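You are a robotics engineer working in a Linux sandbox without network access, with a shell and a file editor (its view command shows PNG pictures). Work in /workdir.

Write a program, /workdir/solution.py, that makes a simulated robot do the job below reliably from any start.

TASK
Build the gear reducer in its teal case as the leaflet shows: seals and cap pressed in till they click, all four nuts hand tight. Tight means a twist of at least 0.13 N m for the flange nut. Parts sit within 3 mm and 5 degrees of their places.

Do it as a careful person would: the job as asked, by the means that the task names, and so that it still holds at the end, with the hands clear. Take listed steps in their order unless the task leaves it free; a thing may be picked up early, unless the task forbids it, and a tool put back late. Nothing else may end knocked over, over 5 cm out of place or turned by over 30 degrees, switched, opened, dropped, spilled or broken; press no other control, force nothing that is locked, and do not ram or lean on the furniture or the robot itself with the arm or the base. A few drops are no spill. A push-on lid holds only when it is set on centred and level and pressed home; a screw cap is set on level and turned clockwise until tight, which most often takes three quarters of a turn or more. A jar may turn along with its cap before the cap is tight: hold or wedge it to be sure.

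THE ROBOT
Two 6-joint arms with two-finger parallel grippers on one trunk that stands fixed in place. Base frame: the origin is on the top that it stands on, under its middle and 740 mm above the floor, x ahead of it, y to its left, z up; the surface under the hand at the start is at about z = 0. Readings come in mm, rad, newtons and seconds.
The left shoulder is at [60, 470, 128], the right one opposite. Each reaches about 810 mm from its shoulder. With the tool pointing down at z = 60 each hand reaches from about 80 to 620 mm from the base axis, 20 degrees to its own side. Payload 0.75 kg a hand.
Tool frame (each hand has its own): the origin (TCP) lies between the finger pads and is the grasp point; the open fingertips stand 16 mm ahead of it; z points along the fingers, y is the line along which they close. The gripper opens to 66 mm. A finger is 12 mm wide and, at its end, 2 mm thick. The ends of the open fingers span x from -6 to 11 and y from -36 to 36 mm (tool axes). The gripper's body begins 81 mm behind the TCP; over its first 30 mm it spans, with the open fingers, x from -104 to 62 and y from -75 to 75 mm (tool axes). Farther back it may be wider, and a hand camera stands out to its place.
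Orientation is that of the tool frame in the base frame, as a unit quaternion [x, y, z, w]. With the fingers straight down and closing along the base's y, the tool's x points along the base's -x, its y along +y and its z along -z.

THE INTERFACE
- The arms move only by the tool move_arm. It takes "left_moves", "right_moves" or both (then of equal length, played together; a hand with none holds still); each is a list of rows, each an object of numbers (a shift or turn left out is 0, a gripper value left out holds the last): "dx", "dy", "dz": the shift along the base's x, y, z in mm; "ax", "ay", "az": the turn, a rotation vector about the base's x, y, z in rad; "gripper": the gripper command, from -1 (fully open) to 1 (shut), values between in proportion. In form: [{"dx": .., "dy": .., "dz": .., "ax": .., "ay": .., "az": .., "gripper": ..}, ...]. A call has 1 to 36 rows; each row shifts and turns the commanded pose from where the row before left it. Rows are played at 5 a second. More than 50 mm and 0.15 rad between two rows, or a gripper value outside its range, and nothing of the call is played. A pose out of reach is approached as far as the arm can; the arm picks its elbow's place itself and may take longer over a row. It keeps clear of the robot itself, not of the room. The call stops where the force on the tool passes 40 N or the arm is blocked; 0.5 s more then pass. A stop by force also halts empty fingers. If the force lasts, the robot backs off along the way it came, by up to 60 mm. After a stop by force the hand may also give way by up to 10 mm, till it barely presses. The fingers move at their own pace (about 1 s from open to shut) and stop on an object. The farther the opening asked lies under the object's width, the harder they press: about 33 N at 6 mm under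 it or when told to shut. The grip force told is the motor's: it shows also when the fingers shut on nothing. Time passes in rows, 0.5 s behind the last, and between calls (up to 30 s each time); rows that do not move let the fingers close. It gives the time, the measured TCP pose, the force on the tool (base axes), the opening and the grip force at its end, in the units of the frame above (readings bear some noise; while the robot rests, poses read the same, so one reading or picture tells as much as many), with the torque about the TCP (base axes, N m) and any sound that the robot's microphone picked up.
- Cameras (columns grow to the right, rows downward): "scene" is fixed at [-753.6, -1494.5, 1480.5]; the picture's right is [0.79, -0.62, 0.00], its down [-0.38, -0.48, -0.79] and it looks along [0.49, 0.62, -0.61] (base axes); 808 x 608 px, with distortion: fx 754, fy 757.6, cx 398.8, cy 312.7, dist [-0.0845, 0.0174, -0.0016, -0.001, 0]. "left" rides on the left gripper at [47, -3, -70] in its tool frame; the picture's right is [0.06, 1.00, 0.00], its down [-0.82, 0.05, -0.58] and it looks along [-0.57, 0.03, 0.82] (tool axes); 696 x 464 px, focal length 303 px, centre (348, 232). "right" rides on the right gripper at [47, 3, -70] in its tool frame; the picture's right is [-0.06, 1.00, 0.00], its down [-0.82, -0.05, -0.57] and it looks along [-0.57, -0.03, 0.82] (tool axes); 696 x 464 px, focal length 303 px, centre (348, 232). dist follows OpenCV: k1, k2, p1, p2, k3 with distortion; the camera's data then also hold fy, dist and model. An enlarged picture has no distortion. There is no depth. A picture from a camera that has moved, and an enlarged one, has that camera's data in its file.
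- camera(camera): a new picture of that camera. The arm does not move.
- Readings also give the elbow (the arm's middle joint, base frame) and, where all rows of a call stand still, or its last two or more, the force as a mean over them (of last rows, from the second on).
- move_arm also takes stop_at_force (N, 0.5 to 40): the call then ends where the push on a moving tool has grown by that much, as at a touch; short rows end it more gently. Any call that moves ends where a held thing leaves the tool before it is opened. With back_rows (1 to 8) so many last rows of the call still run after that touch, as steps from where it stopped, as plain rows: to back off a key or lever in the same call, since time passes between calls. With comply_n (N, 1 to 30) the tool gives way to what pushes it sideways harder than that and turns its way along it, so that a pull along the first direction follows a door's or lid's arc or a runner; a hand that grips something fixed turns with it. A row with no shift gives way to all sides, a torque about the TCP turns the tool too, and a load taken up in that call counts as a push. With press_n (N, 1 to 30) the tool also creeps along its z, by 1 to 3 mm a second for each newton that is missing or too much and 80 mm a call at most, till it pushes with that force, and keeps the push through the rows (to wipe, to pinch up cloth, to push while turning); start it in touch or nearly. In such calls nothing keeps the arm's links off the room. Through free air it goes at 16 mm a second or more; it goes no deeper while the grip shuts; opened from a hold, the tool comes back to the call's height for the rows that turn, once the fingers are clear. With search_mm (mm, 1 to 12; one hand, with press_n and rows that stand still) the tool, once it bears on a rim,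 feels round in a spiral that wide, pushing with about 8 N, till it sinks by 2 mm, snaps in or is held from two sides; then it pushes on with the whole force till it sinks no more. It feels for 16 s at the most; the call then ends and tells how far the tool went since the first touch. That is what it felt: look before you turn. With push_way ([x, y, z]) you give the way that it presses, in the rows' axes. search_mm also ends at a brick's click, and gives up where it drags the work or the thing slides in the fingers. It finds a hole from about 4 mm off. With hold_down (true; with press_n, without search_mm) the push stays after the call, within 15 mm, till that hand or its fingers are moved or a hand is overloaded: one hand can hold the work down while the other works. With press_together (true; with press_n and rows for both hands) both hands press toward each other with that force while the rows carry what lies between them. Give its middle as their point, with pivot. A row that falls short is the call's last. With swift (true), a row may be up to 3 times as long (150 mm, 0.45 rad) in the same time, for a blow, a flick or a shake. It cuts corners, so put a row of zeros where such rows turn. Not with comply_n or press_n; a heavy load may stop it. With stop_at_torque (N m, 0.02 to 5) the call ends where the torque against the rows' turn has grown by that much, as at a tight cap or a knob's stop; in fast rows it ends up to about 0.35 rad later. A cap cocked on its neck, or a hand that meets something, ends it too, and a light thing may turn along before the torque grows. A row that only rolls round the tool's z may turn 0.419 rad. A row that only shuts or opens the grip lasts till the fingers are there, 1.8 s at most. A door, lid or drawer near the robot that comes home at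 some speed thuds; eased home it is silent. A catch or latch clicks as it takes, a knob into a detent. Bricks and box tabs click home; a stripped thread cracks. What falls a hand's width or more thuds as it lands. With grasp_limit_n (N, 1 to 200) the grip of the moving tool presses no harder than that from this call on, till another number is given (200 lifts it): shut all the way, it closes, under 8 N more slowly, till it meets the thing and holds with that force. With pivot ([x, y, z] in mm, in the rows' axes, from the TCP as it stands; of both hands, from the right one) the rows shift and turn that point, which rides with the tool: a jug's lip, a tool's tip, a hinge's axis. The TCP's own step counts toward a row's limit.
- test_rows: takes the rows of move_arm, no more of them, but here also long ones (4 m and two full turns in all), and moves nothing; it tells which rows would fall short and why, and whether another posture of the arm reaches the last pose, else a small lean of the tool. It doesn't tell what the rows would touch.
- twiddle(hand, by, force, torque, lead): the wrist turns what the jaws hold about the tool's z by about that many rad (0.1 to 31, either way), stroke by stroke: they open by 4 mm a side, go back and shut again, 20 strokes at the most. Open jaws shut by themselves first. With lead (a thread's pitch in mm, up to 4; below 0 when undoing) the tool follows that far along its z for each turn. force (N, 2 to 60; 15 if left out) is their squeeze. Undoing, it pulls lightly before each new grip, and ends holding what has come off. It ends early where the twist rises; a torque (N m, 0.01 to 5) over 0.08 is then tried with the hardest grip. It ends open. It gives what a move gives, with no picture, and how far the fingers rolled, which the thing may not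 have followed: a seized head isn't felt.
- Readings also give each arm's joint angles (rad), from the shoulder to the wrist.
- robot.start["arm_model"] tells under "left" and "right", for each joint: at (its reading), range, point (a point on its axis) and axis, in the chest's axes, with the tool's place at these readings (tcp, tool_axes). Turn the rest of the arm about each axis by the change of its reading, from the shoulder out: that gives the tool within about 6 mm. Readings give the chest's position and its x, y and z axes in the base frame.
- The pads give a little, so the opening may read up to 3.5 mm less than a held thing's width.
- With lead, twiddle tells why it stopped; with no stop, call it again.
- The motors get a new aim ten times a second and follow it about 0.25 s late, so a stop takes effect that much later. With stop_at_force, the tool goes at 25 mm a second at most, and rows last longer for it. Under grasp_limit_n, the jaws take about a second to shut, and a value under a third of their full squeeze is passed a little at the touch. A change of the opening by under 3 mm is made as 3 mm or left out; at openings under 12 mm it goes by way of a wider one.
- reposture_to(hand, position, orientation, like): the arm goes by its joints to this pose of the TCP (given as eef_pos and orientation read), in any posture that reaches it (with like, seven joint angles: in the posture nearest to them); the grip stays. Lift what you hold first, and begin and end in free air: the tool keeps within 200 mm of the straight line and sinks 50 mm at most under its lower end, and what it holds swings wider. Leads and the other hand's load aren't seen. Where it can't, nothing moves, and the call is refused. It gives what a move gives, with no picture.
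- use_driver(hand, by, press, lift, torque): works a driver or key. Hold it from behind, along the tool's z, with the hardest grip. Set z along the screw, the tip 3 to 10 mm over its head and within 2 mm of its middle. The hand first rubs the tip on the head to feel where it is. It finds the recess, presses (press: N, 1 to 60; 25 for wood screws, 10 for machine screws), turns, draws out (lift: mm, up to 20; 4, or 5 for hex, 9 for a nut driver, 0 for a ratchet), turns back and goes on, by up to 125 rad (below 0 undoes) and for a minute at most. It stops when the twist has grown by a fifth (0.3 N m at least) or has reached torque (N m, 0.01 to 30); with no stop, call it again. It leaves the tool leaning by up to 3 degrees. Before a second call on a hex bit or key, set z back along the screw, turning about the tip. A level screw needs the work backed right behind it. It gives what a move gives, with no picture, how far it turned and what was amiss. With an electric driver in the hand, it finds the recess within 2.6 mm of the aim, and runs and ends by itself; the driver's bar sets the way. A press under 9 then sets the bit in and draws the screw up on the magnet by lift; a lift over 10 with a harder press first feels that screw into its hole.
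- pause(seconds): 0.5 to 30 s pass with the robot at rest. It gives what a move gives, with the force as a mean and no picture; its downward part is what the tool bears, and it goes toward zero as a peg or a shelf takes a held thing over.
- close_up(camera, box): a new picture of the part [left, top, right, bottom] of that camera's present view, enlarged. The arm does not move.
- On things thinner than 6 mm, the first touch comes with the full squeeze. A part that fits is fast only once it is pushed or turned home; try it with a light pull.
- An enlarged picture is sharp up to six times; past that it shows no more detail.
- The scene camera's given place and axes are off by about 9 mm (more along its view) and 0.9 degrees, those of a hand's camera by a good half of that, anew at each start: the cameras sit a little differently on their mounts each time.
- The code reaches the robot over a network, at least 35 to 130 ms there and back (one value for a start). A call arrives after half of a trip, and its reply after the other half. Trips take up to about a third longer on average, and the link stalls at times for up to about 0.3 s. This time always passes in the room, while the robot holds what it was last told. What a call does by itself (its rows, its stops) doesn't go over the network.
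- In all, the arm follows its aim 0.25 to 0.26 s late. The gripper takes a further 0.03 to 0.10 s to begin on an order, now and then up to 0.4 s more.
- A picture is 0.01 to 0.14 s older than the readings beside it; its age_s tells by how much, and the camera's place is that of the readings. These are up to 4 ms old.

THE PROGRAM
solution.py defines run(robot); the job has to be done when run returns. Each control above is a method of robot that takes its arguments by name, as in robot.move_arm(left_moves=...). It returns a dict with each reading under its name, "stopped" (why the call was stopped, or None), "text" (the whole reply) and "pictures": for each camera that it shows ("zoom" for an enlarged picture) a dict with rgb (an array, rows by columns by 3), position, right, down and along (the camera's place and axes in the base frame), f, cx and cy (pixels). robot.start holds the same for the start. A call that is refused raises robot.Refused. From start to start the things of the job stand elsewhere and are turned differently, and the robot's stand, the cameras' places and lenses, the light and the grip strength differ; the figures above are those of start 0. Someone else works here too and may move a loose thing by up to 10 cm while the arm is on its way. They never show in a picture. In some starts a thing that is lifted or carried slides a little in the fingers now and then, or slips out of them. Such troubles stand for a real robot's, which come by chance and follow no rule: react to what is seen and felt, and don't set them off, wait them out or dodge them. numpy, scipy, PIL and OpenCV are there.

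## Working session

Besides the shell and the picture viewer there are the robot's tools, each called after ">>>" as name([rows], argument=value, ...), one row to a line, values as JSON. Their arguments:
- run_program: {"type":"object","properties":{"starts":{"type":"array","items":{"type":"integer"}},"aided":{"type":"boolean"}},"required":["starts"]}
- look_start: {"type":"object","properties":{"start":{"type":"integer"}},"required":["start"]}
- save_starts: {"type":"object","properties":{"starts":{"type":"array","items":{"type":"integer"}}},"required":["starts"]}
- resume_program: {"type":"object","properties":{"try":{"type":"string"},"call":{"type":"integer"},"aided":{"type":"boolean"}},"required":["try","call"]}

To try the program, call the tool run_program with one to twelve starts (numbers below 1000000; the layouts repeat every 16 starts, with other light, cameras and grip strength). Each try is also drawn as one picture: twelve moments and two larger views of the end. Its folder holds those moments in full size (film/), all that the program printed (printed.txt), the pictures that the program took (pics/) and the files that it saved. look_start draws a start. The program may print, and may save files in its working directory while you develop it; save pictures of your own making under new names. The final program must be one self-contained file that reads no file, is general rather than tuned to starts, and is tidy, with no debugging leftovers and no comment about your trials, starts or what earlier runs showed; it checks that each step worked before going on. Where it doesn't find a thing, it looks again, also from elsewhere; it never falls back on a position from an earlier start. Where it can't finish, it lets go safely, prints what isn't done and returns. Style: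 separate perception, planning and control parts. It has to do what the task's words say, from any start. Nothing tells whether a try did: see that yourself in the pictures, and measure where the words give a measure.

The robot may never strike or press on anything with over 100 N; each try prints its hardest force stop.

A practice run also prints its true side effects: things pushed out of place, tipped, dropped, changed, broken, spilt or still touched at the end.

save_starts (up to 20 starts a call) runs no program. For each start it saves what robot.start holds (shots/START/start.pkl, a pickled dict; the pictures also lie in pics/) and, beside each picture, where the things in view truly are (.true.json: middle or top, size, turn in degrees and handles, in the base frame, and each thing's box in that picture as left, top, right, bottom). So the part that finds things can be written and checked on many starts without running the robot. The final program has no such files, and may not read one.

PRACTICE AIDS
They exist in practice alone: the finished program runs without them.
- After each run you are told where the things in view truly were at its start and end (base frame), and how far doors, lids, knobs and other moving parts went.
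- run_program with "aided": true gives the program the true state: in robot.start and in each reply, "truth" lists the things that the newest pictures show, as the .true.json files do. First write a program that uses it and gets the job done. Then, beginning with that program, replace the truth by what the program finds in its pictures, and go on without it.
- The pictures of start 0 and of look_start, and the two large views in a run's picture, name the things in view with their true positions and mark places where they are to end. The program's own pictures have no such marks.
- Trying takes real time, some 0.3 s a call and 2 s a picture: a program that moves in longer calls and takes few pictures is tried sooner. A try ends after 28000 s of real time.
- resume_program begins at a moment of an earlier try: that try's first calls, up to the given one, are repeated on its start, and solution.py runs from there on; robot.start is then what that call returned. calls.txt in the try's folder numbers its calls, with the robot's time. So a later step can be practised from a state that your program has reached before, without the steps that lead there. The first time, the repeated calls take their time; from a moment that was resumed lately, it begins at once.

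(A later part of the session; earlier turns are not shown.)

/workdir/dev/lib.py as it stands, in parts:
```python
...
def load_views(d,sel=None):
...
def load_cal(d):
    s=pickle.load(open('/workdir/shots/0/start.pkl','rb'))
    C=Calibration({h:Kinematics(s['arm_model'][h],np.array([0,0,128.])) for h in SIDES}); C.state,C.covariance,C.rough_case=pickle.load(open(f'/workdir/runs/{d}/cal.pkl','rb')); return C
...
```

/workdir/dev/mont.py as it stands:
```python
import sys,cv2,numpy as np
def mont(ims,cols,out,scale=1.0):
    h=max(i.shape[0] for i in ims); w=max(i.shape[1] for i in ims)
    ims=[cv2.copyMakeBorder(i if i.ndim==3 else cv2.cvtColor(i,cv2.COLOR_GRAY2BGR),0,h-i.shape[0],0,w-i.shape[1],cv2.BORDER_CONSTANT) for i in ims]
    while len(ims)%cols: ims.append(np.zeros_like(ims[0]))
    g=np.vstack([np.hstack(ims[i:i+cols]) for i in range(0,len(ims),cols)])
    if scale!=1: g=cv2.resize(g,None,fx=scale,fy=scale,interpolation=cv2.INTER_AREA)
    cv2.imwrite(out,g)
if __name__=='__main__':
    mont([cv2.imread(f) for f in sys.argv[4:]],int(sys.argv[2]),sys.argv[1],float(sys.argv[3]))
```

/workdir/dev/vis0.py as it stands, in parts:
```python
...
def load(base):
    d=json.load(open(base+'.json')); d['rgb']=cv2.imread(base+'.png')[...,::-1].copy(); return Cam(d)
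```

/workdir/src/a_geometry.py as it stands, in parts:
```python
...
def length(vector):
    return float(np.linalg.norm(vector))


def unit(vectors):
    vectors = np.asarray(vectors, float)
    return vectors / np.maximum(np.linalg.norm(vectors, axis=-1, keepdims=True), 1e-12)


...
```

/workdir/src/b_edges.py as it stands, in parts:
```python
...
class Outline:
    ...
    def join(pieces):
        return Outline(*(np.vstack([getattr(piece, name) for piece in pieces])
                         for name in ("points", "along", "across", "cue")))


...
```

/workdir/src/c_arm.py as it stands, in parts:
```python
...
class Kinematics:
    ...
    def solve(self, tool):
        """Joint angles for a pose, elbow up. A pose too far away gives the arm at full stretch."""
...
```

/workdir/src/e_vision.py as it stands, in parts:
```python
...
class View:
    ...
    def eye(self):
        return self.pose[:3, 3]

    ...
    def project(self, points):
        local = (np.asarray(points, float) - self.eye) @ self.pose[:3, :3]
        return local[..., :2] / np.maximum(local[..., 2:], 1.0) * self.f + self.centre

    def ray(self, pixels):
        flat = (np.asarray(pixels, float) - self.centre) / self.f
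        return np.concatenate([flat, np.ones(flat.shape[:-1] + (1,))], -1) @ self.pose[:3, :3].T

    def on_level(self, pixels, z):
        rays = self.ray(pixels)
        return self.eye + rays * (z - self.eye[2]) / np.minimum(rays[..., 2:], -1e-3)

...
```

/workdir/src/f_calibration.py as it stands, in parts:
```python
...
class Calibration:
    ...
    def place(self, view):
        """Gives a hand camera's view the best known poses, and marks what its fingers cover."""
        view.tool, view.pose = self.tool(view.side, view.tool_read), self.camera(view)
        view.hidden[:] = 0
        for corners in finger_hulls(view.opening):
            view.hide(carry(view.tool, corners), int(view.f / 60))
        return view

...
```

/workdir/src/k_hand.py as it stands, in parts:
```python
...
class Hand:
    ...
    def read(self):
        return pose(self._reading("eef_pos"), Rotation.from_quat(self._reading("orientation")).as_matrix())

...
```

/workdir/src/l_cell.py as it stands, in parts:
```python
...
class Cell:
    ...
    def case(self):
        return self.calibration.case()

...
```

```bash
cd /workdir; cat src/g_scene.py src/h_plan.py src/k_hand.py src/l_cell.py
```

```text
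# ======================================================================================
# PERCEPTION: colours and the case
# ======================================================================================

TABLE_TINT = np.float32([0.13, 0.33])


def tints(view):
    """A view's cues with the table's brightness taken as 0 and the colour cast taken out."""
    sample = view.cues[::4, ::4][view.hidden[::4, ::4] == 0]
    table = TABLE_TINT
    for width in (0.2, 0.1, 0.07):
        near = sample[(abs(sample[:, 1:] - table) < width).all(1) & (sample[:, 0] > 4.0)]
        if len(near) < 50:
            return view.cues - np.float32([4.9, 0, 0])
        table = np.median(near[:, 1:], axis=0)
    return view.cues - np.float32(np.r_[np.median(near[:, 0]), table - TABLE_TINT])


def blobs(mask):
    """The pixels of each connected patch of a mask, the largest first."""
    count, labels, stats, _ = cv2.connectedComponentsWithStats(mask.astype(np.uint8))
    order = 1 + np.argsort(-stats[1:, cv2.CC_STAT_AREA])
    return [np.argwhere(labels == label)[:, ::-1].astype(float) for label in order[:30]]


def spot_case(views):
    """Roughly where the case stands: its floor is the largest reddish patch."""
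    best, best_area = None, 1500.0
    for view in views:
        tint = tints(view)
        for pixels in blobs((tint[..., 1] > 0.42) & (tint[..., 2] < 0.45) & (view.hidden == 0))[:1]:
            points = view.on_level(pixels, FLOOR)
            area = (view.depth(points) ** 3).sum() / view.f ** 2 / (view.eye[2] - FLOOR)
            if area > best_area:
                best, best_area = points.mean(0) * (1, 1, 0), area
    return best


def search_case(view, rough, spins, reach):
    """Fits the empty case in a view whose camera may be some degrees off."""
    starts = []
    for spin in spins:
        frame = best_shifts(view, empty_case, spun(rough, spin), reach, 3)[0]
        starts.append(fit_shape(view, empty_case, frame, spread(10, 3, spin=8), [7, 6, 4, 3]))
    frame = max(starts, key=lambda fit: fit.matched).pose
    tilts = [nudged(frame, np.r_[0, 0, 0, tilt]) for tilt in 0.06 * np.array([0 * X, X, -X, Y, -Y])]
    fits = [fit_shape(view, empty_case, best_shifts(view, empty_case, tilted, 8, 2)[0], spread(10, 3), [5, 4, 3, 2, 1.5, 1, 1])
            for tilted in tilts]
    return max(fits, key=lambda fit: fit.matched)


def fit_fingers(view, reach):
    """Finds the hand's own fingers in its picture, as a pose of the tool."""
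    def shape(_eye):
        return finger_outline(view.opening)

    view.hidden[:] = 0
    starts = [view.tool]
    if reach:
        starts = [best_shifts(view, shape, shifted(view.tool, depth * view.pose[:3, 2]), reach, 1)[0] for depth in (-8, 0, 8)]
    fits = [fit_shape(view, shape, start, spread(6, 0.4), [4, 3, 2, 1, 0.5, 0.5], faint=0.15) for start in starts]
    return max(fits, key=lambda fit: fit.matched)

# ======================================================================================
# PLANNING: tool poses and reach
# ======================================================================================

SIDES = {"left": 1, "right": -1}


def tool_axes(facing, lean=0.0):
    """A tool that points down, its camera looking towards 'facing' and its tip leaning that way."""
    return turn(facing * Z) @ turn(-lean * Y) @ TOOL_DOWN


def elbow_room(arm, tool):
    """How far an elbow may still swing out to the left, where the wall is."""
    q = arm.solve(tool)
    elbow = arm.shoulder[1] + arm.upper * np.sin(q[1] + arm.crook) * np.sin(q[0])
    return abs(arm.shoulder[1]) + 30 - elbow


def reachable(arm, tool, spare=20.0):
    """Whether an arm takes a pose with length to spare, inside its ranges and with its elbow in."""
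    if arm.stretch(tool) < spare:
        return False
    q = arm.solve(tool)
    in_range = (q > arm.low + 0.15).all() and (q < arm.high - 0.15).all() and abs(q[3]) < 1.2 and q[4] > 0.25
    return in_range and elbow_room(arm, tool) > 0


def within_reach(arm, tool, spare=14.0):
    """The same TCP, with the wrist swung in or out as far as the arm's reach and its elbow ask."""
    axis = np.cross(radial(heading(tool[:3, 3] - arm.shoulder)), Z)
    for _ in range(45):
        way = 1 if arm.stretch(tool) < spare else -1 if elbow_room(arm, tool) < -5 else 0
        if not way:
            break
        tool = nudged(tool, np.r_[0, 0, 0, way * rad(1) * axis])
    return tool


def viewpoint(hand, target, distance, swing=0.0, lean=0.0):
    """A tool pose from which the camera sees a target clear of the fingers."""
    mount = hand.calibration.mount(hand.camera)
    local = mount[:3, 3] + distance * np.array([-np.sin(rad(17)), 0, np.cos(rad(17))])
    outward = heading(target - hand.arm.shoulder)
    axes = tool_axes(outward + swing, lean)
    for _ in range(30):
        if hand.arm.stretch(pose(target - axes @ local, axes)) >= 20:
            break
        axes = turn(rad(2) * np.cross(radial(outward), Z)) @ axes
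    return pose(target - axes @ local, axes)

# ======================================================================================
# CONTROL: the arms
# ======================================================================================

ROW_KEYS = ("dx", "dy", "dz", "ax", "ay", "az")
WIDEST = 66.0
# Half the play that friction leaves between each joint and its command.
PLAY = np.array([3.5, 14.0, 8.0, 4.0, 4.0, 3.5]) / 1000


class Link:
    """The robot with its newest readings."""

    def __init__(self, robot):
        self.robot, self.readings = robot, robot.start

    def call(self, name, **arguments):
        self.readings = getattr(self.robot, name)(**arguments)
        return self.readings

    def picture(self, camera, box=None):
        reply = self.robot.camera(camera=camera) if box is None else self.robot.close_up(camera=camera, box=box)
        return reply["pictures"][camera if box is None else "zoom"]


class Hand:
    """An arm with its gripper and camera. Its goals are true poses of the tool."""

    def __init__(self, link, side, calibration):
        self.link, self.side, self.calibration = link, side, calibration
        self.arm = calibration.arms[side]
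        self.aim = self.read
        self.slack, self.sag = np.zeros(6), np.zeros(6)
        self.camera = View(link.readings["pictures"][side], side, self.read, self.opening)

    def _reading(self, name):
        return self.link.readings[f"{self.side}_{name}"]

    @property
    def read(self):
        return pose(self._reading("eef_pos"), Rotation.from_quat(self._reading("orientation")).as_matrix())

    @property
    def tool(self):
        return self.calibration.tool(self.side, self.read)

    @property
    def opening(self):
        return self._reading("gripper_width")

    @property
    def force(self):
        return np.array(self._reading("wrist_force"))

    # ---- pictures

    def look(self, points=None):
        """A picture, enlarged to hold these points if any are given."""
        box = None
        if points is not None:
            camera, size = self.camera, np.array(self.camera.rgb.shape[1::-1])
            camera.pose = self.tool @ self.calibration.mount(camera)
            pixels = np.clip(camera.project(points), 0, size)
            half = size / 2 * np.clip((np.ptp(pixels, axis=0) / size).max(), 1 / 6, 1)
            middle = np.clip((pixels.min(0) + pixels.max(0)) / 2, half, size - half)
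            box = [int(edge) for edge in np.r_[middle - half, middle + half]]
        return self.calibration.place(View(self.link.picture(self.side, box), self.side, self.read, self.opening))

    # ---- motions

    def _joint_path(self, goals, pace):
        """Joint angles, row by row, along straight legs. A wide turn follows the joints' own way."""
        path, start = [], self.read
        for goal in goals:
            end = self.calibration.reading_for(self.side, goal)
            q_start, q_end = self.arm.solve(start), self.arm.solve(end)
            step, roll = difference(end, start), abs(q_end - q_start)[5]
            count = int(np.ceil(max(length(step[:3]) / pace, max(length(step[3:]), roll) / 0.135, 1e-6)))
            for share in np.arange(1, count + 1) / count:
                tool = nudged(start, share * step)
                if max(length(step[3:]), roll) > 0.6:
                    tool[:3, :3] = self.arm.tool(q_start + share * (q_end - q_start))[:3, :3]
                path.append(self.arm.solve(within_reach(self.arm, tool, 5)))
            start = end
        return path

    def _rows(self, path):
        """Rows that lead the joints along a path, allowing for their play and sag."""
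        rows, anchor = [], self.arm.solve(self.read)
        for q in path:
            moving = abs(q - anchor) > 0.15 * PLAY
            self.slack = np.where(moving, np.sign(q - anchor) * PLAY, self.slack)
            anchor = np.where(moving, q, anchor)
            rows += self._rows_to(nudged(self.arm.tool(q + self.slack), self.sag))
        return rows

    def _rows_to(self, aim):
        step, self.aim = difference(aim, self.aim), aim
        count = int(np.ceil(max(length(step[:3]) / 49.5, length(step[3:]) / 0.148, 1e-6)))
        return [dict(zip(ROW_KEYS, map(float, step / count))) for _ in range(count)]

    def play(self, rows, **options):
        """Plays rows. Gives why they were stopped, or None."""
        for first in range(0, len(rows), 36):
            stopped = self.link.call("move_arm", **{f"{self.side}_moves": rows[first:first + 36]}, **options)["stopped"]
            if stopped:
                self.aim = self.read
                return stopped
        return None

    def move(self, *goals, pace=45.0, opening=None, rest=0, free=True, **options):
        """Moves through the goals. In free air the miss at the end corrects the next move."""
        rows = self._rows(self._joint_path(goals, pace)) + [{"dz": 0.0}] * rest
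        if opening is not None:
            rows[0]["gripper"] = self._grip_value(opening)
        stopped = self.play(rows, **options)
        if free and not stopped:
            self.sag = difference(self.aim, self.arm.tool(self.arm.solve(self.read) + self.slack))
        return stopped

    def travel(self, goal, level, **options):
        """Goes up to a level, across and down to the goal."""
        ends = [within_reach(self.arm, raised(end, level - end[2, 3])) for end in (self.tool, goal) if end[2, 3] < level - 5]
        if self.move(*ends, goal, **options):
            raise Trouble(f"the {self.side} arm was stopped on its way")

    def settle(self, goal, point=None, sideways=0.8, upward=1.5, tries=4):
        """Moves in free air until a point that rides on the tool is where the goal puts it."""
        local = np.zeros(3) if point is None else carry(inverse(goal), point)
        for _ in range(tries):
            tool = self.tool
            miss = carry(goal, local) - carry(tool, local)
            twist = difference(goal, tool)[3:]
            if length(miss[:2]) < sideways and abs(miss[2]) < upward and length(twist) < rad(1.0):
                return True
            miss[2] *= abs(miss[2]) > 0.7 * upward
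            axes = goal[:3, :3] if length(twist) > rad(0.7) else tool[:3, :3]
            self.move(pose(carry(tool, local) + miss - axes @ local, axes))
        return False

    @staticmethod
    def _grip_value(opening):
        return float(np.clip(1 - 2 * opening / WIDEST, -1, 1))

    def grip(self, opening, **options):
        """Sets the fingers and waits for them."""
        self.play([{"gripper": self._grip_value(opening)}], **options)
        return self.opening

# ======================================================================================
# CONTROL: looking round and calibrating
# ======================================================================================

CLEAR_LEVEL = 165.0


class Cell:
    """The two hands and what is known of their surroundings."""

    def __init__(self, robot):
        self.link = Link(robot)
        chest = np.array(robot.start["chest position"])
        self.calibration = Calibration({side: Kinematics(robot.start["arm_model"][side], chest) for side in SIDES})
        self.hands = {side: Hand(self.link, side, self.calibration) for side in SIDES}

    @property
    def case(self):
        return self.calibration.case()

    def park(self, hand):
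        """Takes a hand to its own side, out of the other one's way."""
        goal = pose([330, hand.arm.shoulder[1] * 0.88, 260], tool_axes(0))
        if length(difference(goal, hand.tool)[:3]) > 30:
            hand.travel(goal, CLEAR_LEVEL + 30)

    def take(self, side):
        """Gives one hand the bench."""
        self.park(self.hands["left" if side == "right" else "right"])
        return self.hands[side]

    def calibrate_fingers(self, hand):
        for index, opening in enumerate((WIDEST, 48, 32)):
            hand.grip(opening)
            view = hand.look(carry(hand.tool, [[20, -48, TIP], [-30, 48, 0]]))
            fit = fit_fingers(view, 0 if index else 14)
            if fit.share < 0.5 or not self.calibration.learn_fingers(view, fit):
                raise Trouble(f"the {hand.side} camera does not show its fingers as expected")

    def sweep(self, hand):
        """Pictures of one half of the bench from high up."""
        views = []
        y = hand.arm.shoulder[1] * (0.4 if hand.side == "left" else 0.6)
        for x, lean in ((400, 0.3), (370, 0.0), (230, -0.05), (110, -0.1)):
            hand.travel(within_reach(hand.arm, pose([x, y, 300], tool_axes(0, lean))), CLEAR_LEVEL, opening=WIDEST)
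            views.append(hand.look())
        return views

    def calibrate_arm(self, hand, spins):
        """Looks at the empty case in several postures and learns the arm's errors from it."""
        learned = 0
        postures = [(250, 0, 0), (235, -0.9, 0.1), (250, -0.4, 0.45), (235, 0.9, 0.1), (300, 0.4, -0.15), (225, 0, 0.2)]
        for distance, swing, lean in postures:
            hand.travel(viewpoint(hand, carry(self.case, [0, -12, 40]), distance, swing, lean), CLEAR_LEVEL - 25)
            view = hand.look()
            if learned:
                start = best_shifts(view, empty_case, self.case, 8, 2)[0]
                fit = fit_shape(view, empty_case, start, spread(10, 3), [4, 3, 2, 1.5, 1, 1])
            else:
                fit = search_case(view, self.case, spins, 60 if len(spins) > 1 else 36)
                if len(spins) > 1 and fit.share > 0.42:
                    self.calibration.rough_case = pose(self.case[:3, 3], turn(heading(fit.pose[:3, 0]) * Z))
            learned += fit.share > 0.42 and self.calibration.learn_case(view, fit)
            note("case", hand.side, round(fit.share, 2), learned)
        if learned < 3:
            raise Trouble(f"the {hand.side} camera does not find the case")

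    def look_round(self):
        """Calibrates both arms and gives pictures of the whole bench."""
        views = []
        for side in SIDES:
            hand = self.take(side)
            views += self.sweep(hand)
            self.calibrate_fingers(hand)
        rough = spot_case([self.calibration.place(view) for view in views])
        if rough is None:
            raise Trouble("the case is not in sight")
        self.calibration.rough_case = pose(rough)
        for side, spins in (("right", np.arange(0, 2 * np.pi, rad(15))), ("left", [0.0])):
            hand = self.take(side)
            hand.grip(WIDEST)
            self.calibrate_arm(hand, spins)
        return [self.calibration.place(view) for view in views]
```

```bash
cd /workdir; cat dev/build.sh dev/devtools.py dev/lib.py dev/show.py dev/exp_parts.py dev/refine.py; ls runs; ls shots/0 shots/0/pics
```

```text
#!/bin/bash
# usage: build.sh [extra files appended]
cd /workdir
cat src/*.py "$@" > solution.py
python3 -m py_compile solution.py && wc -l solution.py

# ---- development only
import pickle, time, sys, traceback
np.set_printoptions(precision=2, suppress=True, linewidth=200)
DEV = dict(pics=0, tag='', cell=None, calls=0, t0=time.time())
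def note(*words):
    cell = DEV['cell']
    with open('notes.txt', 'a') as f:
        print('%5.0f %4.0f c%d p%d' % (time.time() - DEV['t0'], cell.link.readings['clock'] if cell else 0, DEV['calls'], DEV['pics']), *words, file=f)
def deg(d): return np.r_[d[:3], np.degrees(d[3:])]
def thin(view):
    return dict(jpg=cv2.imencode('.png', view.rgb)[1], f=view.f, centre=view.centre, read=view.read, pose=view.pose, side=view.side, tool_read=view.tool_read, tool=view.tool, opening=view.opening)
_look, _call, _picture, _init = Hand.look, Link.call, Link.picture, Cell.__init__
def look(self, *a, **k):
    view = _look(self, *a, **k); view.number = DEV['pics']
    with open('views.pkl', 'ab') as f:
        pickle.dump(dict(thin(view), n=DEV['pics'], tag=DEV['tag'], case=self.calibration.case(), state=self.calibration.state, truth=DEV.get('truth')), f)
    return view
def call(self, name, **k):
    r = _call(self, name, **k); DEV['calls'] += 1
    with open('replies.txt', 'a') as f:
        print(DEV['calls'], name, {a: (len(b) if 'moves' in a else b) for a, b in k.items()}, '\n', r['text'], file=f)
    return r
def picture(self, camera, box=None):
    reply = self.robot.camera(camera=camera) if box is None else self.robot.close_up(camera=camera, box=box)
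    DEV['calls'] += 1; DEV['pics'] += 1; DEV['truth'] = reply.get('truth')
    return reply["pictures"][camera if box is None else "zoom"]
def init(self, robot):
    _init(self, robot); DEV['cell'] = self
Hand.look, Link.call, Link.picture, Cell.__init__ = look, call, picture, init
import sys,pickle,time,glob,json; sys.path.insert(0,'/workdir/dev')
for f in sorted(glob.glob('/workdir/src/*.py')): exec(compile(open(f).read(),f,'exec'))
from mont import mont
np.set_printoptions(precision=2,suppress=True,linewidth=200)
def draw(v,shape,F,col=(0,255,255),im=None,k=1):
    if im is None: im=cv2.resize(v.rgb[...,::-1],None,fx=k,fy=k,interpolation=cv2.INTER_CUBIC)
    for u in v.project(seen_outline(v,shape,F).points): cv2.circle(im,tuple((((u+.5)*k-.5)*16).astype(int)),14,col,-1,cv2.LINE_AA,4)
    return im
def oldview(e):
    h=e['hand']; r=e['r']
    return View(e['pic'],h,pose(r[h+'_eef_pos'],Rotation.from_quat(r[h+'_orientation']).as_matrix()),r[h+'_gripper_width'])
def deg(d): return np.r_[d[:3],np.degrees(d[3:])]
def note(*a): print(*a)
def load_views(d,sel=None):
    out=[]
    with open(f'/workdir/runs/{d}/views.pkl','rb') as f:
        while True:
            try: e=pickle.load(f)
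            except EOFError: break
            if sel and not sel(e): continue
            R=e['read']; v=View(dict(rgb=cv2.imdecode(e['jpg'],1),f=e['f'],cx=e['centre'][0],cy=e['centre'][1],position=R[:3,3],right=R[:3,0],down=R[:3,1],along=R[:3,2]),e['side'],e['tool_read'],e['opening'])
            v.pose,v.tool,v.e=e['pose'],e['tool'],e
            for c in finger_hulls(v.opening): v.hide(carry(v.tool,c),int(v.f/60))
            out.append(v)
    return out
def load_cal(d):
    s=pickle.load(open('/workdir/shots/0/start.pkl','rb'))
    C=Calibration({h:Kinematics(s['arm_model'][h],np.array([0,0,128.])) for h in SIDES}); C.state,C.covariance,C.rough_case=pickle.load(open(f'/workdir/runs/{d}/cal.pkl','rb')); return C
def label(im,t):
    im=np.ascontiguousarray(im); cv2.putText(im,str(t),(5,20),0,.7,(255,0,255),2); return im
exec(open('/workdir/dev/lib.py').read())
import re
d,pat,cols=sys.argv[1],sys.argv[2],int(sys.argv[3])
ims=[label(v.rgb[...,::-1],f"{v.e['n']} {v.e['tag']}") for v in load_views(d,lambda e:re.fullmatch(pat,str(e['n'])) or re.fullmatch(pat,e['tag']))]
mont(ims,cols,'/workdir/pics/a.png',float(sys.argv[4]) if len(sys.argv)>4 else 1); print(len(ims))

def run(robot):
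    cell=Cell(robot); DEV['tag']='round'
    views=cell.look_round(); C=cell.calibration
    pickle.dump((C.state,C.covariance,C.rough_case),open('cal.pkl','wb'))
    note(cell.case)
    T={}
    for e in load_all():
        for t in e['truth'] or []: T[(t['name'],tuple(t['centre']))]=t
    done=set()
    for side in('left','right'):
        hand=cell.take(side)
        for (name,c),t in T.items():
            c=np.array(c)
            if (c[1]>0)!=(side=='left') or (name in done and 'nut' not in name) or not any(k in name for k in('nut','shaft','wheel','cover','gasket')) or (c[0]>490 and abs(c[1])<200): continue
            done.add(name); S=max(t['size'])*.6+12; big=S>100
            for swing,lean in ([(-1.3,.5),(0,.6),(1.3,.5),(0,-.2),(2.6,.3)] if 'shaft' in name else [(0,-.25),(.5,.5)]):
                G=viewpoint(hand,c,330 if big else 230 if 'shaft' in name else 200,swing,lean)
                if not reachable(hand.arm,G,10) or G[2,3]<(140 if 'shaft' not in name else 140 if c[0]>350 else 130): 
                    G=viewpoint(hand,c,330 if big else 290,swing,lean)
                    if not reachable(hand.arm,G,10) or G[2,3]<135 or (G[0,3]>500 and abs(G[1,3])<330): continue
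                hand.travel(G,165); DEV['tag']=name; hand.look(c+S*np.r_[np.eye(3),-np.eye(3)])
def load_all():
    with open('views.pkl','rb') as f:
        while True:
            try: yield pickle.load(f)
            except EOFError: return
exec(open('/workdir/dev/lib.py').read())
def spin_search(v,part,F,n):
    if not part.fold: return F
    best=[]
    for a in np.arange(n)/n*2*np.pi/part.fold:
        o=seen_outline(v,part,spun(F,a)); px,nn=v.normals(o); best.append((float(edge_score(v,o,px,nn,1.5)),a))
    return spun(F,max(best)[1])
def locate(v,part,c,yaw=None,z=0):
    F=pose([c[0],c[1],z],turn(Z*(yaw or 0))); fits=[]
    for S in best_shifts(v,part,F,9,.8,3):
        k=part.height*.7*Z; S=shifted(F,v.on_level(v.project(S[:3,3]+k),z+k[2])-k-F[:3,3])
        if yaw is None: S=spin_search(v,part,S,8)
        fits.append(fit_shape(v,part,S,spread(3,.3,1,5),[1.5,1,.8,.6,.5]))
    return max(fits,key=lambda f:f.matched)
def refine(part,items,fixed=()):
    """least squares for (dr,dz) of each edge element, with free poses under a prior"""
    n=len(part.edges); rows=[];rhs=[];N=2*n+6*len(items)
    for i,(v,F) in enumerate(items):
        eye=carry(inverse(F),v.eye)
        for j,e in enumerate(part.edges):
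            o=e[in_sight(e.points,eye,lambda p:part.distance(p)<-.4)].placed(F); o=o[v.shows(v.project(o.points))] if len(o) else o
            if len(o)<3: continue
            sc=v.f/np.median(v.depth(o.points)); px,nn,off,ok=find_edges(v,o,max(2,1.0*sc),.08)
            g=np.c_[nn,-(nn*(px-v.centre)/v.f).sum(1)]@v.pose[:3,:3].T
            A=np.zeros((len(o),N)); A[:,2*j]=(g*o.across).sum(1); A[:,2*j+1]=g@F[:3,2]; A[:,2*n+6*i:2*n+6*i+6]=np.c_[g,np.cross(o.points-F[:3,3],g)]
            rows.append(A[ok]); rhs.append(off[ok]/sc)
    A=np.vstack(rows); b=np.concatenate(rhs); P=np.r_[np.tile([1,1.],n),np.tile([3,3,.7,rad(.3),rad(.3),.1],len(items))]
    for j in fixed: P[j]=.01
    x=np.zeros(N)
    for s in(.6,.4,.3,.2,.2,.15,.15):
        w=1/(1+((b-A@x)/s)**2)**2/.3**2; H=A.T@(A*w[:,None])+np.diag(P**-2.); x=np.linalg.solve(H,A.T@(w*b))
    sd=np.sqrt(np.diag(np.linalg.inv(H)))
    for j,e in enumerate(part.edges):
        m=A[:,2*j]!=0; c=e.points.mean(0)
        if m.any(): print(f'   el{j} r~{np.hypot(*(e.points[:,:2]-(c[:2] if part.name in("cover","gasket") else 0)).T).mean():.2f} z {c[2]:.1f}: dr {x[2*j]:+.2f}({sd[2*j]:.2f}) dz {x[2*j+1]:+.2f}({sd[2*j+1]:.2f}) inl {(abs(b-A@x)[m]<.2).mean():.2f} n{m.sum()}')
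if __name__=='__main__':
    names={'hollow':HOLLOW_SHAFT,'input':PINION,'laysh':LAYSHAFT,'bronze':WHEEL,'green':GASKET,'gear case':COVER}
    items={}
    for s in(0,3,12):
        for v in load_views(f'010_start{s}',lambda e:e['n']>26):
            for k,p in names.items():
                if v.e['tag'].startswith(k):
                    t=[t for t in v.e['truth'] if t['name']==v.e['tag']][0]
                    if t['tilt']>5: continue
                    c=np.array(t['centre']); yaw=None
                    if p in(GASKET,COVER): c=c+[0,12,0]; yaw=0.
                    if p is WHEEL: yaw=rad(t['yaw']-90)
                    f=locate(v,p,c,yaw,z=10 if p is GASKET else 4 if (s,k)==(12,'laysh') else 0); items.setdefault(p,[]).append((v,f.pose,f.share))
    D=pickle.load(open('/workdir/runs/006_start1/log.pkl','rb')); C=load_cal('010_start0'); C.state,C.covariance,C.rough_case=pickle.load(open('/workdir/dev/cal1.pkl','rb'))
    for e in D['log']:
        k=e['tag'].split('_')
        if len(k)==2 and k[0] in('lb','sb','sseal','lseal','cap','sleeve'):
            p,c={'lb':(LARGE_BEARING,[301,-191]),'sb':(SMALL_BEARING,[221,-326]),'sseal':(SMALL_SEAL,[301,-258]),'lseal':(LARGE_SEAL,[421,-314]),'cap':(CAP,[397,-194]),'sleeve':(SLEEVE,[236,-56])}[k[0]]
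            v=C.place(oldview(e)); f=locate(v,p,c); items.setdefault(p,[]).append((v,f.pose,f.share))
    v=load_views('010_start3',lambda e:e['n']==31)[0]; f=locate(v,NUT,[65,165.5]); items[NUT]=[(v,f.pose,f.share)]
    ims=[]
    for p,L in items.items():
        print(p.name,[round(x[2],2) for x in L]); refine(p,[x[:2] for x in L if x[2]>.25]); ims.append(draw(L[-1][0],p,L[-1][1],(255,0,255)))
    mont(ims,4,'/workdir/pics/a.png',.7)
002_start1
003_start1
004_start1
004_start2
004_start5
004_start6
005_start1
006_start1
007_start1
007_start3
007_start6
008_start1
008_start3
009_start1
009_start3
010_start0
010_start12
010_start3
010_start6
shots/0:
pics
start.pkl

shots/0/pics:
000_left.json
000_left.png
000_left.true.json
000_right.json
000_right.png
000_right.true.json
000_scene.json
000_scene.png
000_scene.true.json
```

View /workdir/start0/pics/000_scene.png

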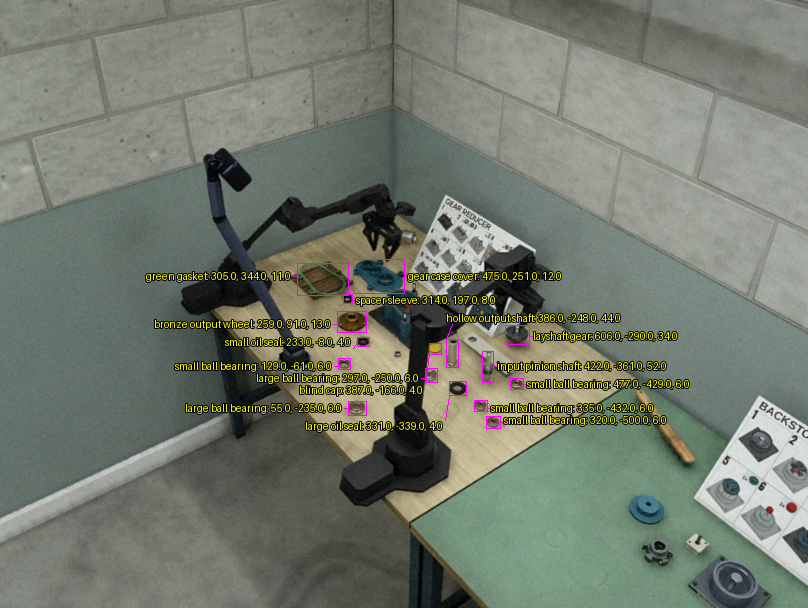

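```bash
cd /workdir; python3 - <<'E'
import json,glob
for s in range(16):
    T={}
    for f in glob.glob(f'shots/{s}/pics/*.true.json'):
        d=json.load(open(f))
        d=d if isinstance(d,list) else d.get('things',d)
        for t in d:
            T[(t['name'],tuple(t['centre']))]=t
    if s==0: print(list(T.values())[0])
    short=lambda n:{'small ball bearing':'sb','large ball bearing':'lb','small oil seal':'ss','large oil seal':'ls','blind cap':'cap','spacer sleeve':'slv','hollow output shaft':'HOL','input pinion shaft':'PIN','layshaft gear':'LAY','bronze output wheel':'WH','green gasket':'GAS','gear case cover':'COV'}.get(n,n)
    print(s,' '.join(f"{short(n)}({c[0]:.0f},{c[1]:.0f}{',t%.0f'%t['tilt'] if t['tilt']>3 else ''}{',y%.0f'%t['yaw'] if short(n) in('HOL','WH','GAS','COV') else ''})" for (n,c),t in sorted(T.items(),key=lambda k:k[0])))
E
```

```text
{'name': 'small ball bearing', 'centre': [320.0, -500.0, 6.0], 'size': [35.0, 35.0, 11.0], 'yaw': 29.0, 'tilt': 0, 'foot_top_z': [0.0, 11.0]}
0 cap(387,-166) WH(259,91,y167) COV(475,251,y-90) GAS(305,344,y-90) HOL(386,-248,y-135) PIN(422,-361) lb(55,-235) lb(297,-250) ls(331,-339) LAY(606,-290) sb(129,-61) sb(320,-500) sb(335,-432) sb(477,-429) ss(233,-8) slv(314,197)
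1 cap(393,-191) WH(181,151,y-154) flange nut(107,3) COV(475,251,y-90) GAS(305,344,y-90) PIN(577,-307) lb(189,-414) lb(297,-187) ls(417,-311) LAY(415,-478) sb(77,-124) sb(91,-186) sb(218,-321) sb(231,17) ss(299,-252) slv(231,-53)
2 cap(261,-374) WH(164,93,y161) COV(425,251,y-90) GAS(255,344,y-90) HOL(354,-198,y-2) PIN(277,-434) lb(181,-402) lb(399,-486) ls(388,-365) LAY(552,-464) sb(137,-189) sb(226,-287) sb(257,-216) sb(318,-273) ss(63,-225) slv(471,48)
3 cap(507,-468) WH(173,72,y-171) COV(475,251,y-90) GAS(305,344,y-90) HOL(313,-121,y-135) PIN(250,-347) lb(47,-289) lb(221,-136) ls(409,-448) LAY(564,-378,t50) sb(115,-114) sb(328,-431) sb(341,-357) sb(517,2) ss(287,-207) slv(406,-180)
4 cap(284,-204) WH(308,139,y-82) COV(475,251,y-90) GAS(305,344,y-90) HOL(518,91,y-137) PIN(291,-352) lb(111,-259) lb(261,-448) ls(337,-281) LAY(544,-324) sb(149,0) sb(229,-134) sb(243,-62) sb(410,-272) ss(213,-300) slv(511,34)
5 cap(95,-125) WH(91,248,y86) flange nut(474,8) COV(425,301,y-90) GAS(255,394,y-90) HOL(178,-179,y-14) PIN(498,-226) lb(75,-295) lb(128,-32) LAY(565,-369) sb(185,124) sb(342,-331) sb(373,-261) sb(385,-431) ss(300,-238) slv(250,167)
6 cap(323,-336) WH(133,160,y5) flange nut(236,60) COV(462,338,y-87) GAS(255,344,y-90) PIN(581,-266,t98) lb(220,-240) lb(376,-420) ls(318,-221) LAY(540,-376) sb(85,-23) sb(191,-172) sb(230,-432) sb(254,-308) ss(161,-96) slv(225,-90)
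7 cap(274,-349) WH(306,166,y-85) COV(475,251,y-90) GAS(305,344,y-90) HOL(280,-55,y128) PIN(342,-349) lb(232,-156) lb(339,-259) ls(559,-457) LAY(434,-327) sb(65,-294) sb(82,-151) sb(285,-423) sb(406,-204) ss(259,-279) slv(519,58)
8 cap(264,-110) WH(258,148,y-178) COV(475,251,y-90) GAS(305,344,y-90) HOL(407,-468,y-108) PIN(456,-282) lb(324,-404) lb(540,-412) ls(327,-217) LAY(638,-332) sb(92,-326) sb(98,-147) sb(165,-11) sb(513,-149) ss(264,24) slv(227,-48)
9 cap(334,-174) WH(221,192,y-102) COV(425,301,y-90) GAS(255,394,y-90) HOL(188,-171,y94) PIN(83,-139) lb(149,-312) lb(368,-389) ls(214,-407) LAY(574,-376) sb(232,-29) sb(242,-261) sb(261,-149) sb(586,-246) ss(100,-57) slv(228,101)
10 cap(323,-149) WH(127,208,y16) COV(425,301,y-90) GAS(255,394,y-90) HOL(555,-256,y-179) PIN(218,-83) lb(376,-295) lb(470,-78) ls(89,-292) LAY(506,-370) sb(81,-101) sb(174,53) sb(302,-362) sb(470,136) ss(173,-161) slv(274,250)
11 cap(155,-185) WH(270,166,y-89) COV(475,251,y-90) GAS(305,344,y-90) HOL(637,-304,y-59) PIN(420,-249) lb(215,-393) lb(346,-329) ls(167,-296) LAY(437,-439) sb(93,-255) sb(251,49) sb(271,-133) sb(314,-217) ss(123,-114) slv(107,10)
12 cap(425,-362) WH(317,172,y-88) COV(475,251,y-90) GAS(305,344,y-90) HOL(515,-158,y22) PIN(635,-330) lb(161,-320) lb(411,-208) ls(345,-411) LAY(500,-368) sb(228,-110) sb(231,-461) sb(352,-295) sb(417,-485) ss(272,-370) slv(131,46)
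13 cap(319,-302) WH(117,108,y-28) COV(425,251,y-90) GAS(255,344,y-90) HOL(459,80,y-26) PIN(183,-404) lb(188,-251) lb(433,-464) ls(577,-324) LAY(328,-421) sb(92,-56) sb(181,-78) sb(245,-77) sb(469,-103) ss(392,-257) slv(231,141)
14 cap(354,-422) WH(203,144,y-91) COV(425,251,y-90) GAS(255,344,y-90) HOL(65,-224,y117) PIN(271,-208) lb(151,-148) lb(356,-237) ls(63,-331) LAY(582,-330) sb(159,-217) sb(183,-428) sb(239,-128) sb(276,-286) ss(345,-343) slv(80,23)
15 cap(111,-27) WH(232,208,y-163) COV(421,305,y-90) GAS(252,395,y-91) HOL(356,-378,y175) PIN(182,-196) lb(62,-137) lb(188,-284) ls(552,-281) LAY(608,-396) sb(183,-83) sb(258,-408) sb(267,-201) sb(363,-268) ss(330,-201) slv(197,20)
```

```bash
cd /workdir; ls runs/010_start0 runs/010_start0/film | head -40; cat runs/010_start0/notes.txt; tail -30 runs/010_start0/replies.txt | cut -c1-400
```

```text
runs/010_start0:
cal.pkl
calls.txt
film
film.png
notes.txt
pics
printed.txt
replies.txt
solution.py
views.pkl

runs/010_start0/film:
00_0s.png
01_12s.png
02_25s.png
03_32s.png
04_42s.png
05_54s.png
06_68s.png
07_82s.png
08_96s.png
09_104s.png
10_119s.png
11_127s.png
   32   25 c33 p15 case right 0.85 1
   36   30 c35 p16 case right 0.64 2
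   38   32 c37 p17 case right 0.69 3
   41   35 c39 p18 case right 0.78 4
   43   37 c41 p19 case right 0.67 5
   44   38 c43 p20 case right 0.73 6
   49   45 c47 p21 case left 0.64 1
   53   47 c49 p22 case left 0.7 2
   55   49 c51 p23 case left 0.63 3
   58   52 c53 p24 case left 0.62 4
   60   54 c55 p25 case left 0.64 5
   61   55 c57 p26 case left 0.66 6
   61   55 c57 p26 [[  1.     0.01   0.   408.57]
 [ -0.01   1.    -0.   -11.28]
 [ -0.     0.     1.     0.  ]
 [  0.     0.     0.     1.  ]]
right_wrist_force: [4.4, 0.7, 0.8]
right_torque: [-0.02, 0.04, -0.01]
right_gripper_width: 66.0
right_gripper_force: 0.0
right_joint angles: [0.332, 0.634, 0.0, 0.841, -0.033, 1.538, 0.066]
right_elbow: [273.1, -396.9, 334.8]
right joints allow a turn about the tool's z of: [2.967, -2.967]
chest position: [-0.1, 0.1, 128.0]
chest axes: [[1.0, 0.0, 0.0], [0.0, 1.0, 0.0], [0.0, 0.0, 1.0]]
91 move_arm {'right_moves': 21} 
 clock: 126.9
left_eef_pos: [334.1, 410.2, 265.9]
left_orientation: [-0.021, 0.999, -0.026, -0.012]
left_wrist_force: [-1.0, -0.1, 0.4]
left_torque: [0.01, 0.02, 0.03]
left_gripper_width: 66.0
left_gripper_force: 0.1
left_joint angles: [0.176, -0.246, 0.0, 1.71, 0.054, 1.689, 0.225]
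left_elbow: [45.2, 473.1, 433.9]
right_eef_pos: [604.5, -316.5, 188.9]
right_orientation: [0.985, -0.125, 0.065, -0.105]
right_wrist_force: [-5.2, -1.6, -2.1]
right_torque: [0.0, -0.04, -0.02]
right_gripper_width: 66.0
right_gripper_force: 0.1
right_joint angles: [0.222, 0.665, 0.0, 0.721, 0.152, 1.56, -2.656]
right_elbow: [286.0, -418.9, 327.1]
right joints allow a turn about the tool's z of: [5.585, -0.349]
chest position: [-0.1, 0.1, 128.0]
chest axes: [[1.0, 0.0, 0.0], [0.0, 1.0, 0.0], [0.0, 0.0, 1.0]]
```

```bash
cd /workdir; rm -f pics/a.png; python3 dev/show.py 010_start0 '1|2|3|4|8|9|10|11' 2 1
```

```text
8
```

View /workdir/pics/a.png

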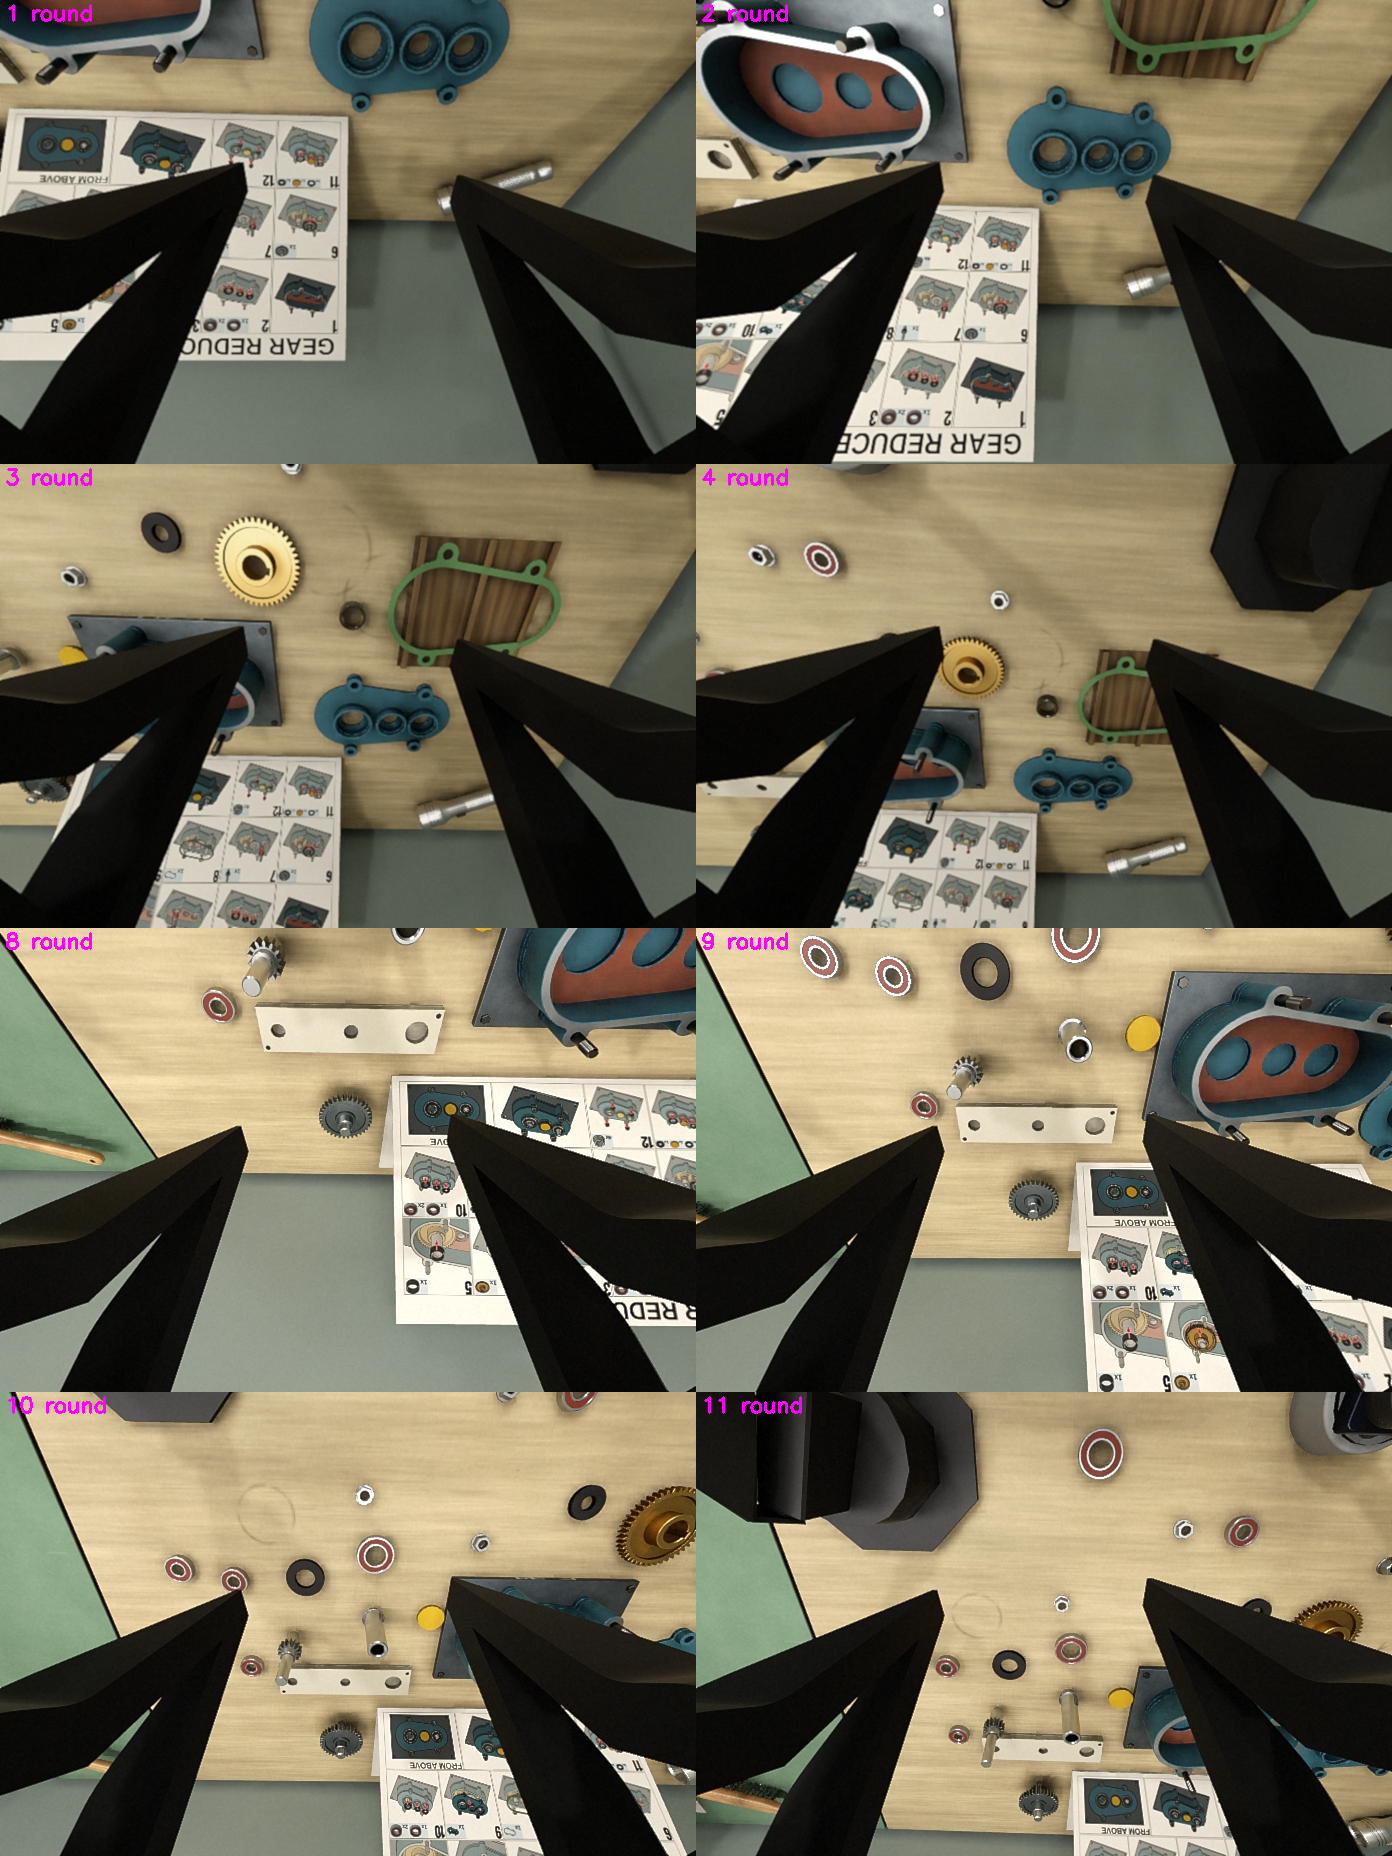

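```bash
cd /workdir; cat > dev/tri.py <<'E'
exec(open('/workdir/dev/lib.py').read())
def tri(obs):
    A=np.zeros((3,3));b=np.zeros(3)
    for v,u in obs:
        d=unit(v.ray(np.array(u,float))); P=np.eye(3)-np.outer(d,d); A+=P; b+=P@v.eye
    p=np.linalg.solve(A,b); return p,[round(length(v.project(p)-u),1) for v,u in obs]
if __name__=='__main__':
    C=load_cal('010_start0'); V={v.e['n']:C.place(v) for v in load_views('010_start0',lambda e:e['n']<12)}
    print(C.case()[:3,3])
    print('leaf BL',tri([(V[1],(348,117)),(V[2],(1039-696,208)),(V[3],(341,766-464)),(V[4],(1037-696,814-464))]))
    print('leaf TL',tri([(V[1],(346,360)),(V[2],(1034-696,461))]), )
    print('leaf BR',tri([(V[1],(10,109)),(V[8],(393,1076-928)),(V[9],(1076-696,1163-928)),(V[10],(378,1708-1392)),(V[11],(1072-696,1772-1392))]))
    print('leaf TR',V[8].on_level(np.array([396,1323-928.]),200))
    print('rack',tri([(V[8],(256,1003-928)),(V[9],(956-696,1106-928))]),tri([(V[8],(443,1008-928)),(V[9],(1117-696,1106-928)),(V[10],(410,1666-1392))]),tri([(V[8],(437,1054-928)),(V[9],(1112-696,1143-928)),(V[10],(408,1694-1392))]),tri([(V[8],(263,1052-928)),(V[9],(962-696,1142-928))]))
E
python3 dev/tri.py; python3 - <<'E'
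import json,glob
for s in (0,2,5,6,9,13,15):
    for f in glob.glob(f'/workdir/shots/{s}/pics/*scene.true.json'):
        d=json.load(open(f)); d=d if isinstance(d,list) else d.get('things',d)
        print(s,sorted({t['name'] for t in d}) if s==0 else '')
E
```

```text
[408.57 -11.28   0.  ]
leaf BL (array([551.48, 189.5 ,  21.15]), [1.6, 1.6, 5.2, 3.7])
leaf TL (array([686.45, 191.1 , 270.63]), [0.6, 0.7])
leaf BR (array([ 562.26, -230.08,    4.75]), [0.7, 1.1, 0.7, 0.2, 1.1])
leaf TR [1014.73 -186.62  200.  ]
rack (array([ 430.62, -360.22,  104.94]), [1.0, 0.8]) (array([ 475.96, -182.77,   -0.24]), [1.2, 1.2, 0.7]) (array([ 525.34, -182.59,   10.67]), [2.3, 1.2, 0.7]) (array([ 320.13, -282.65,  367.5 ]), [2814.8, 55.7])
0 ['blind cap', 'bronze output wheel', 'gear case cover', 'green gasket', 'hollow output shaft', 'input pinion shaft', 'large ball bearing', 'large oil seal', 'layshaft gear', 'small ball bearing', 'small oil seal', 'spacer sleeve']
2 
5 
6 
9 
13 
15 
```

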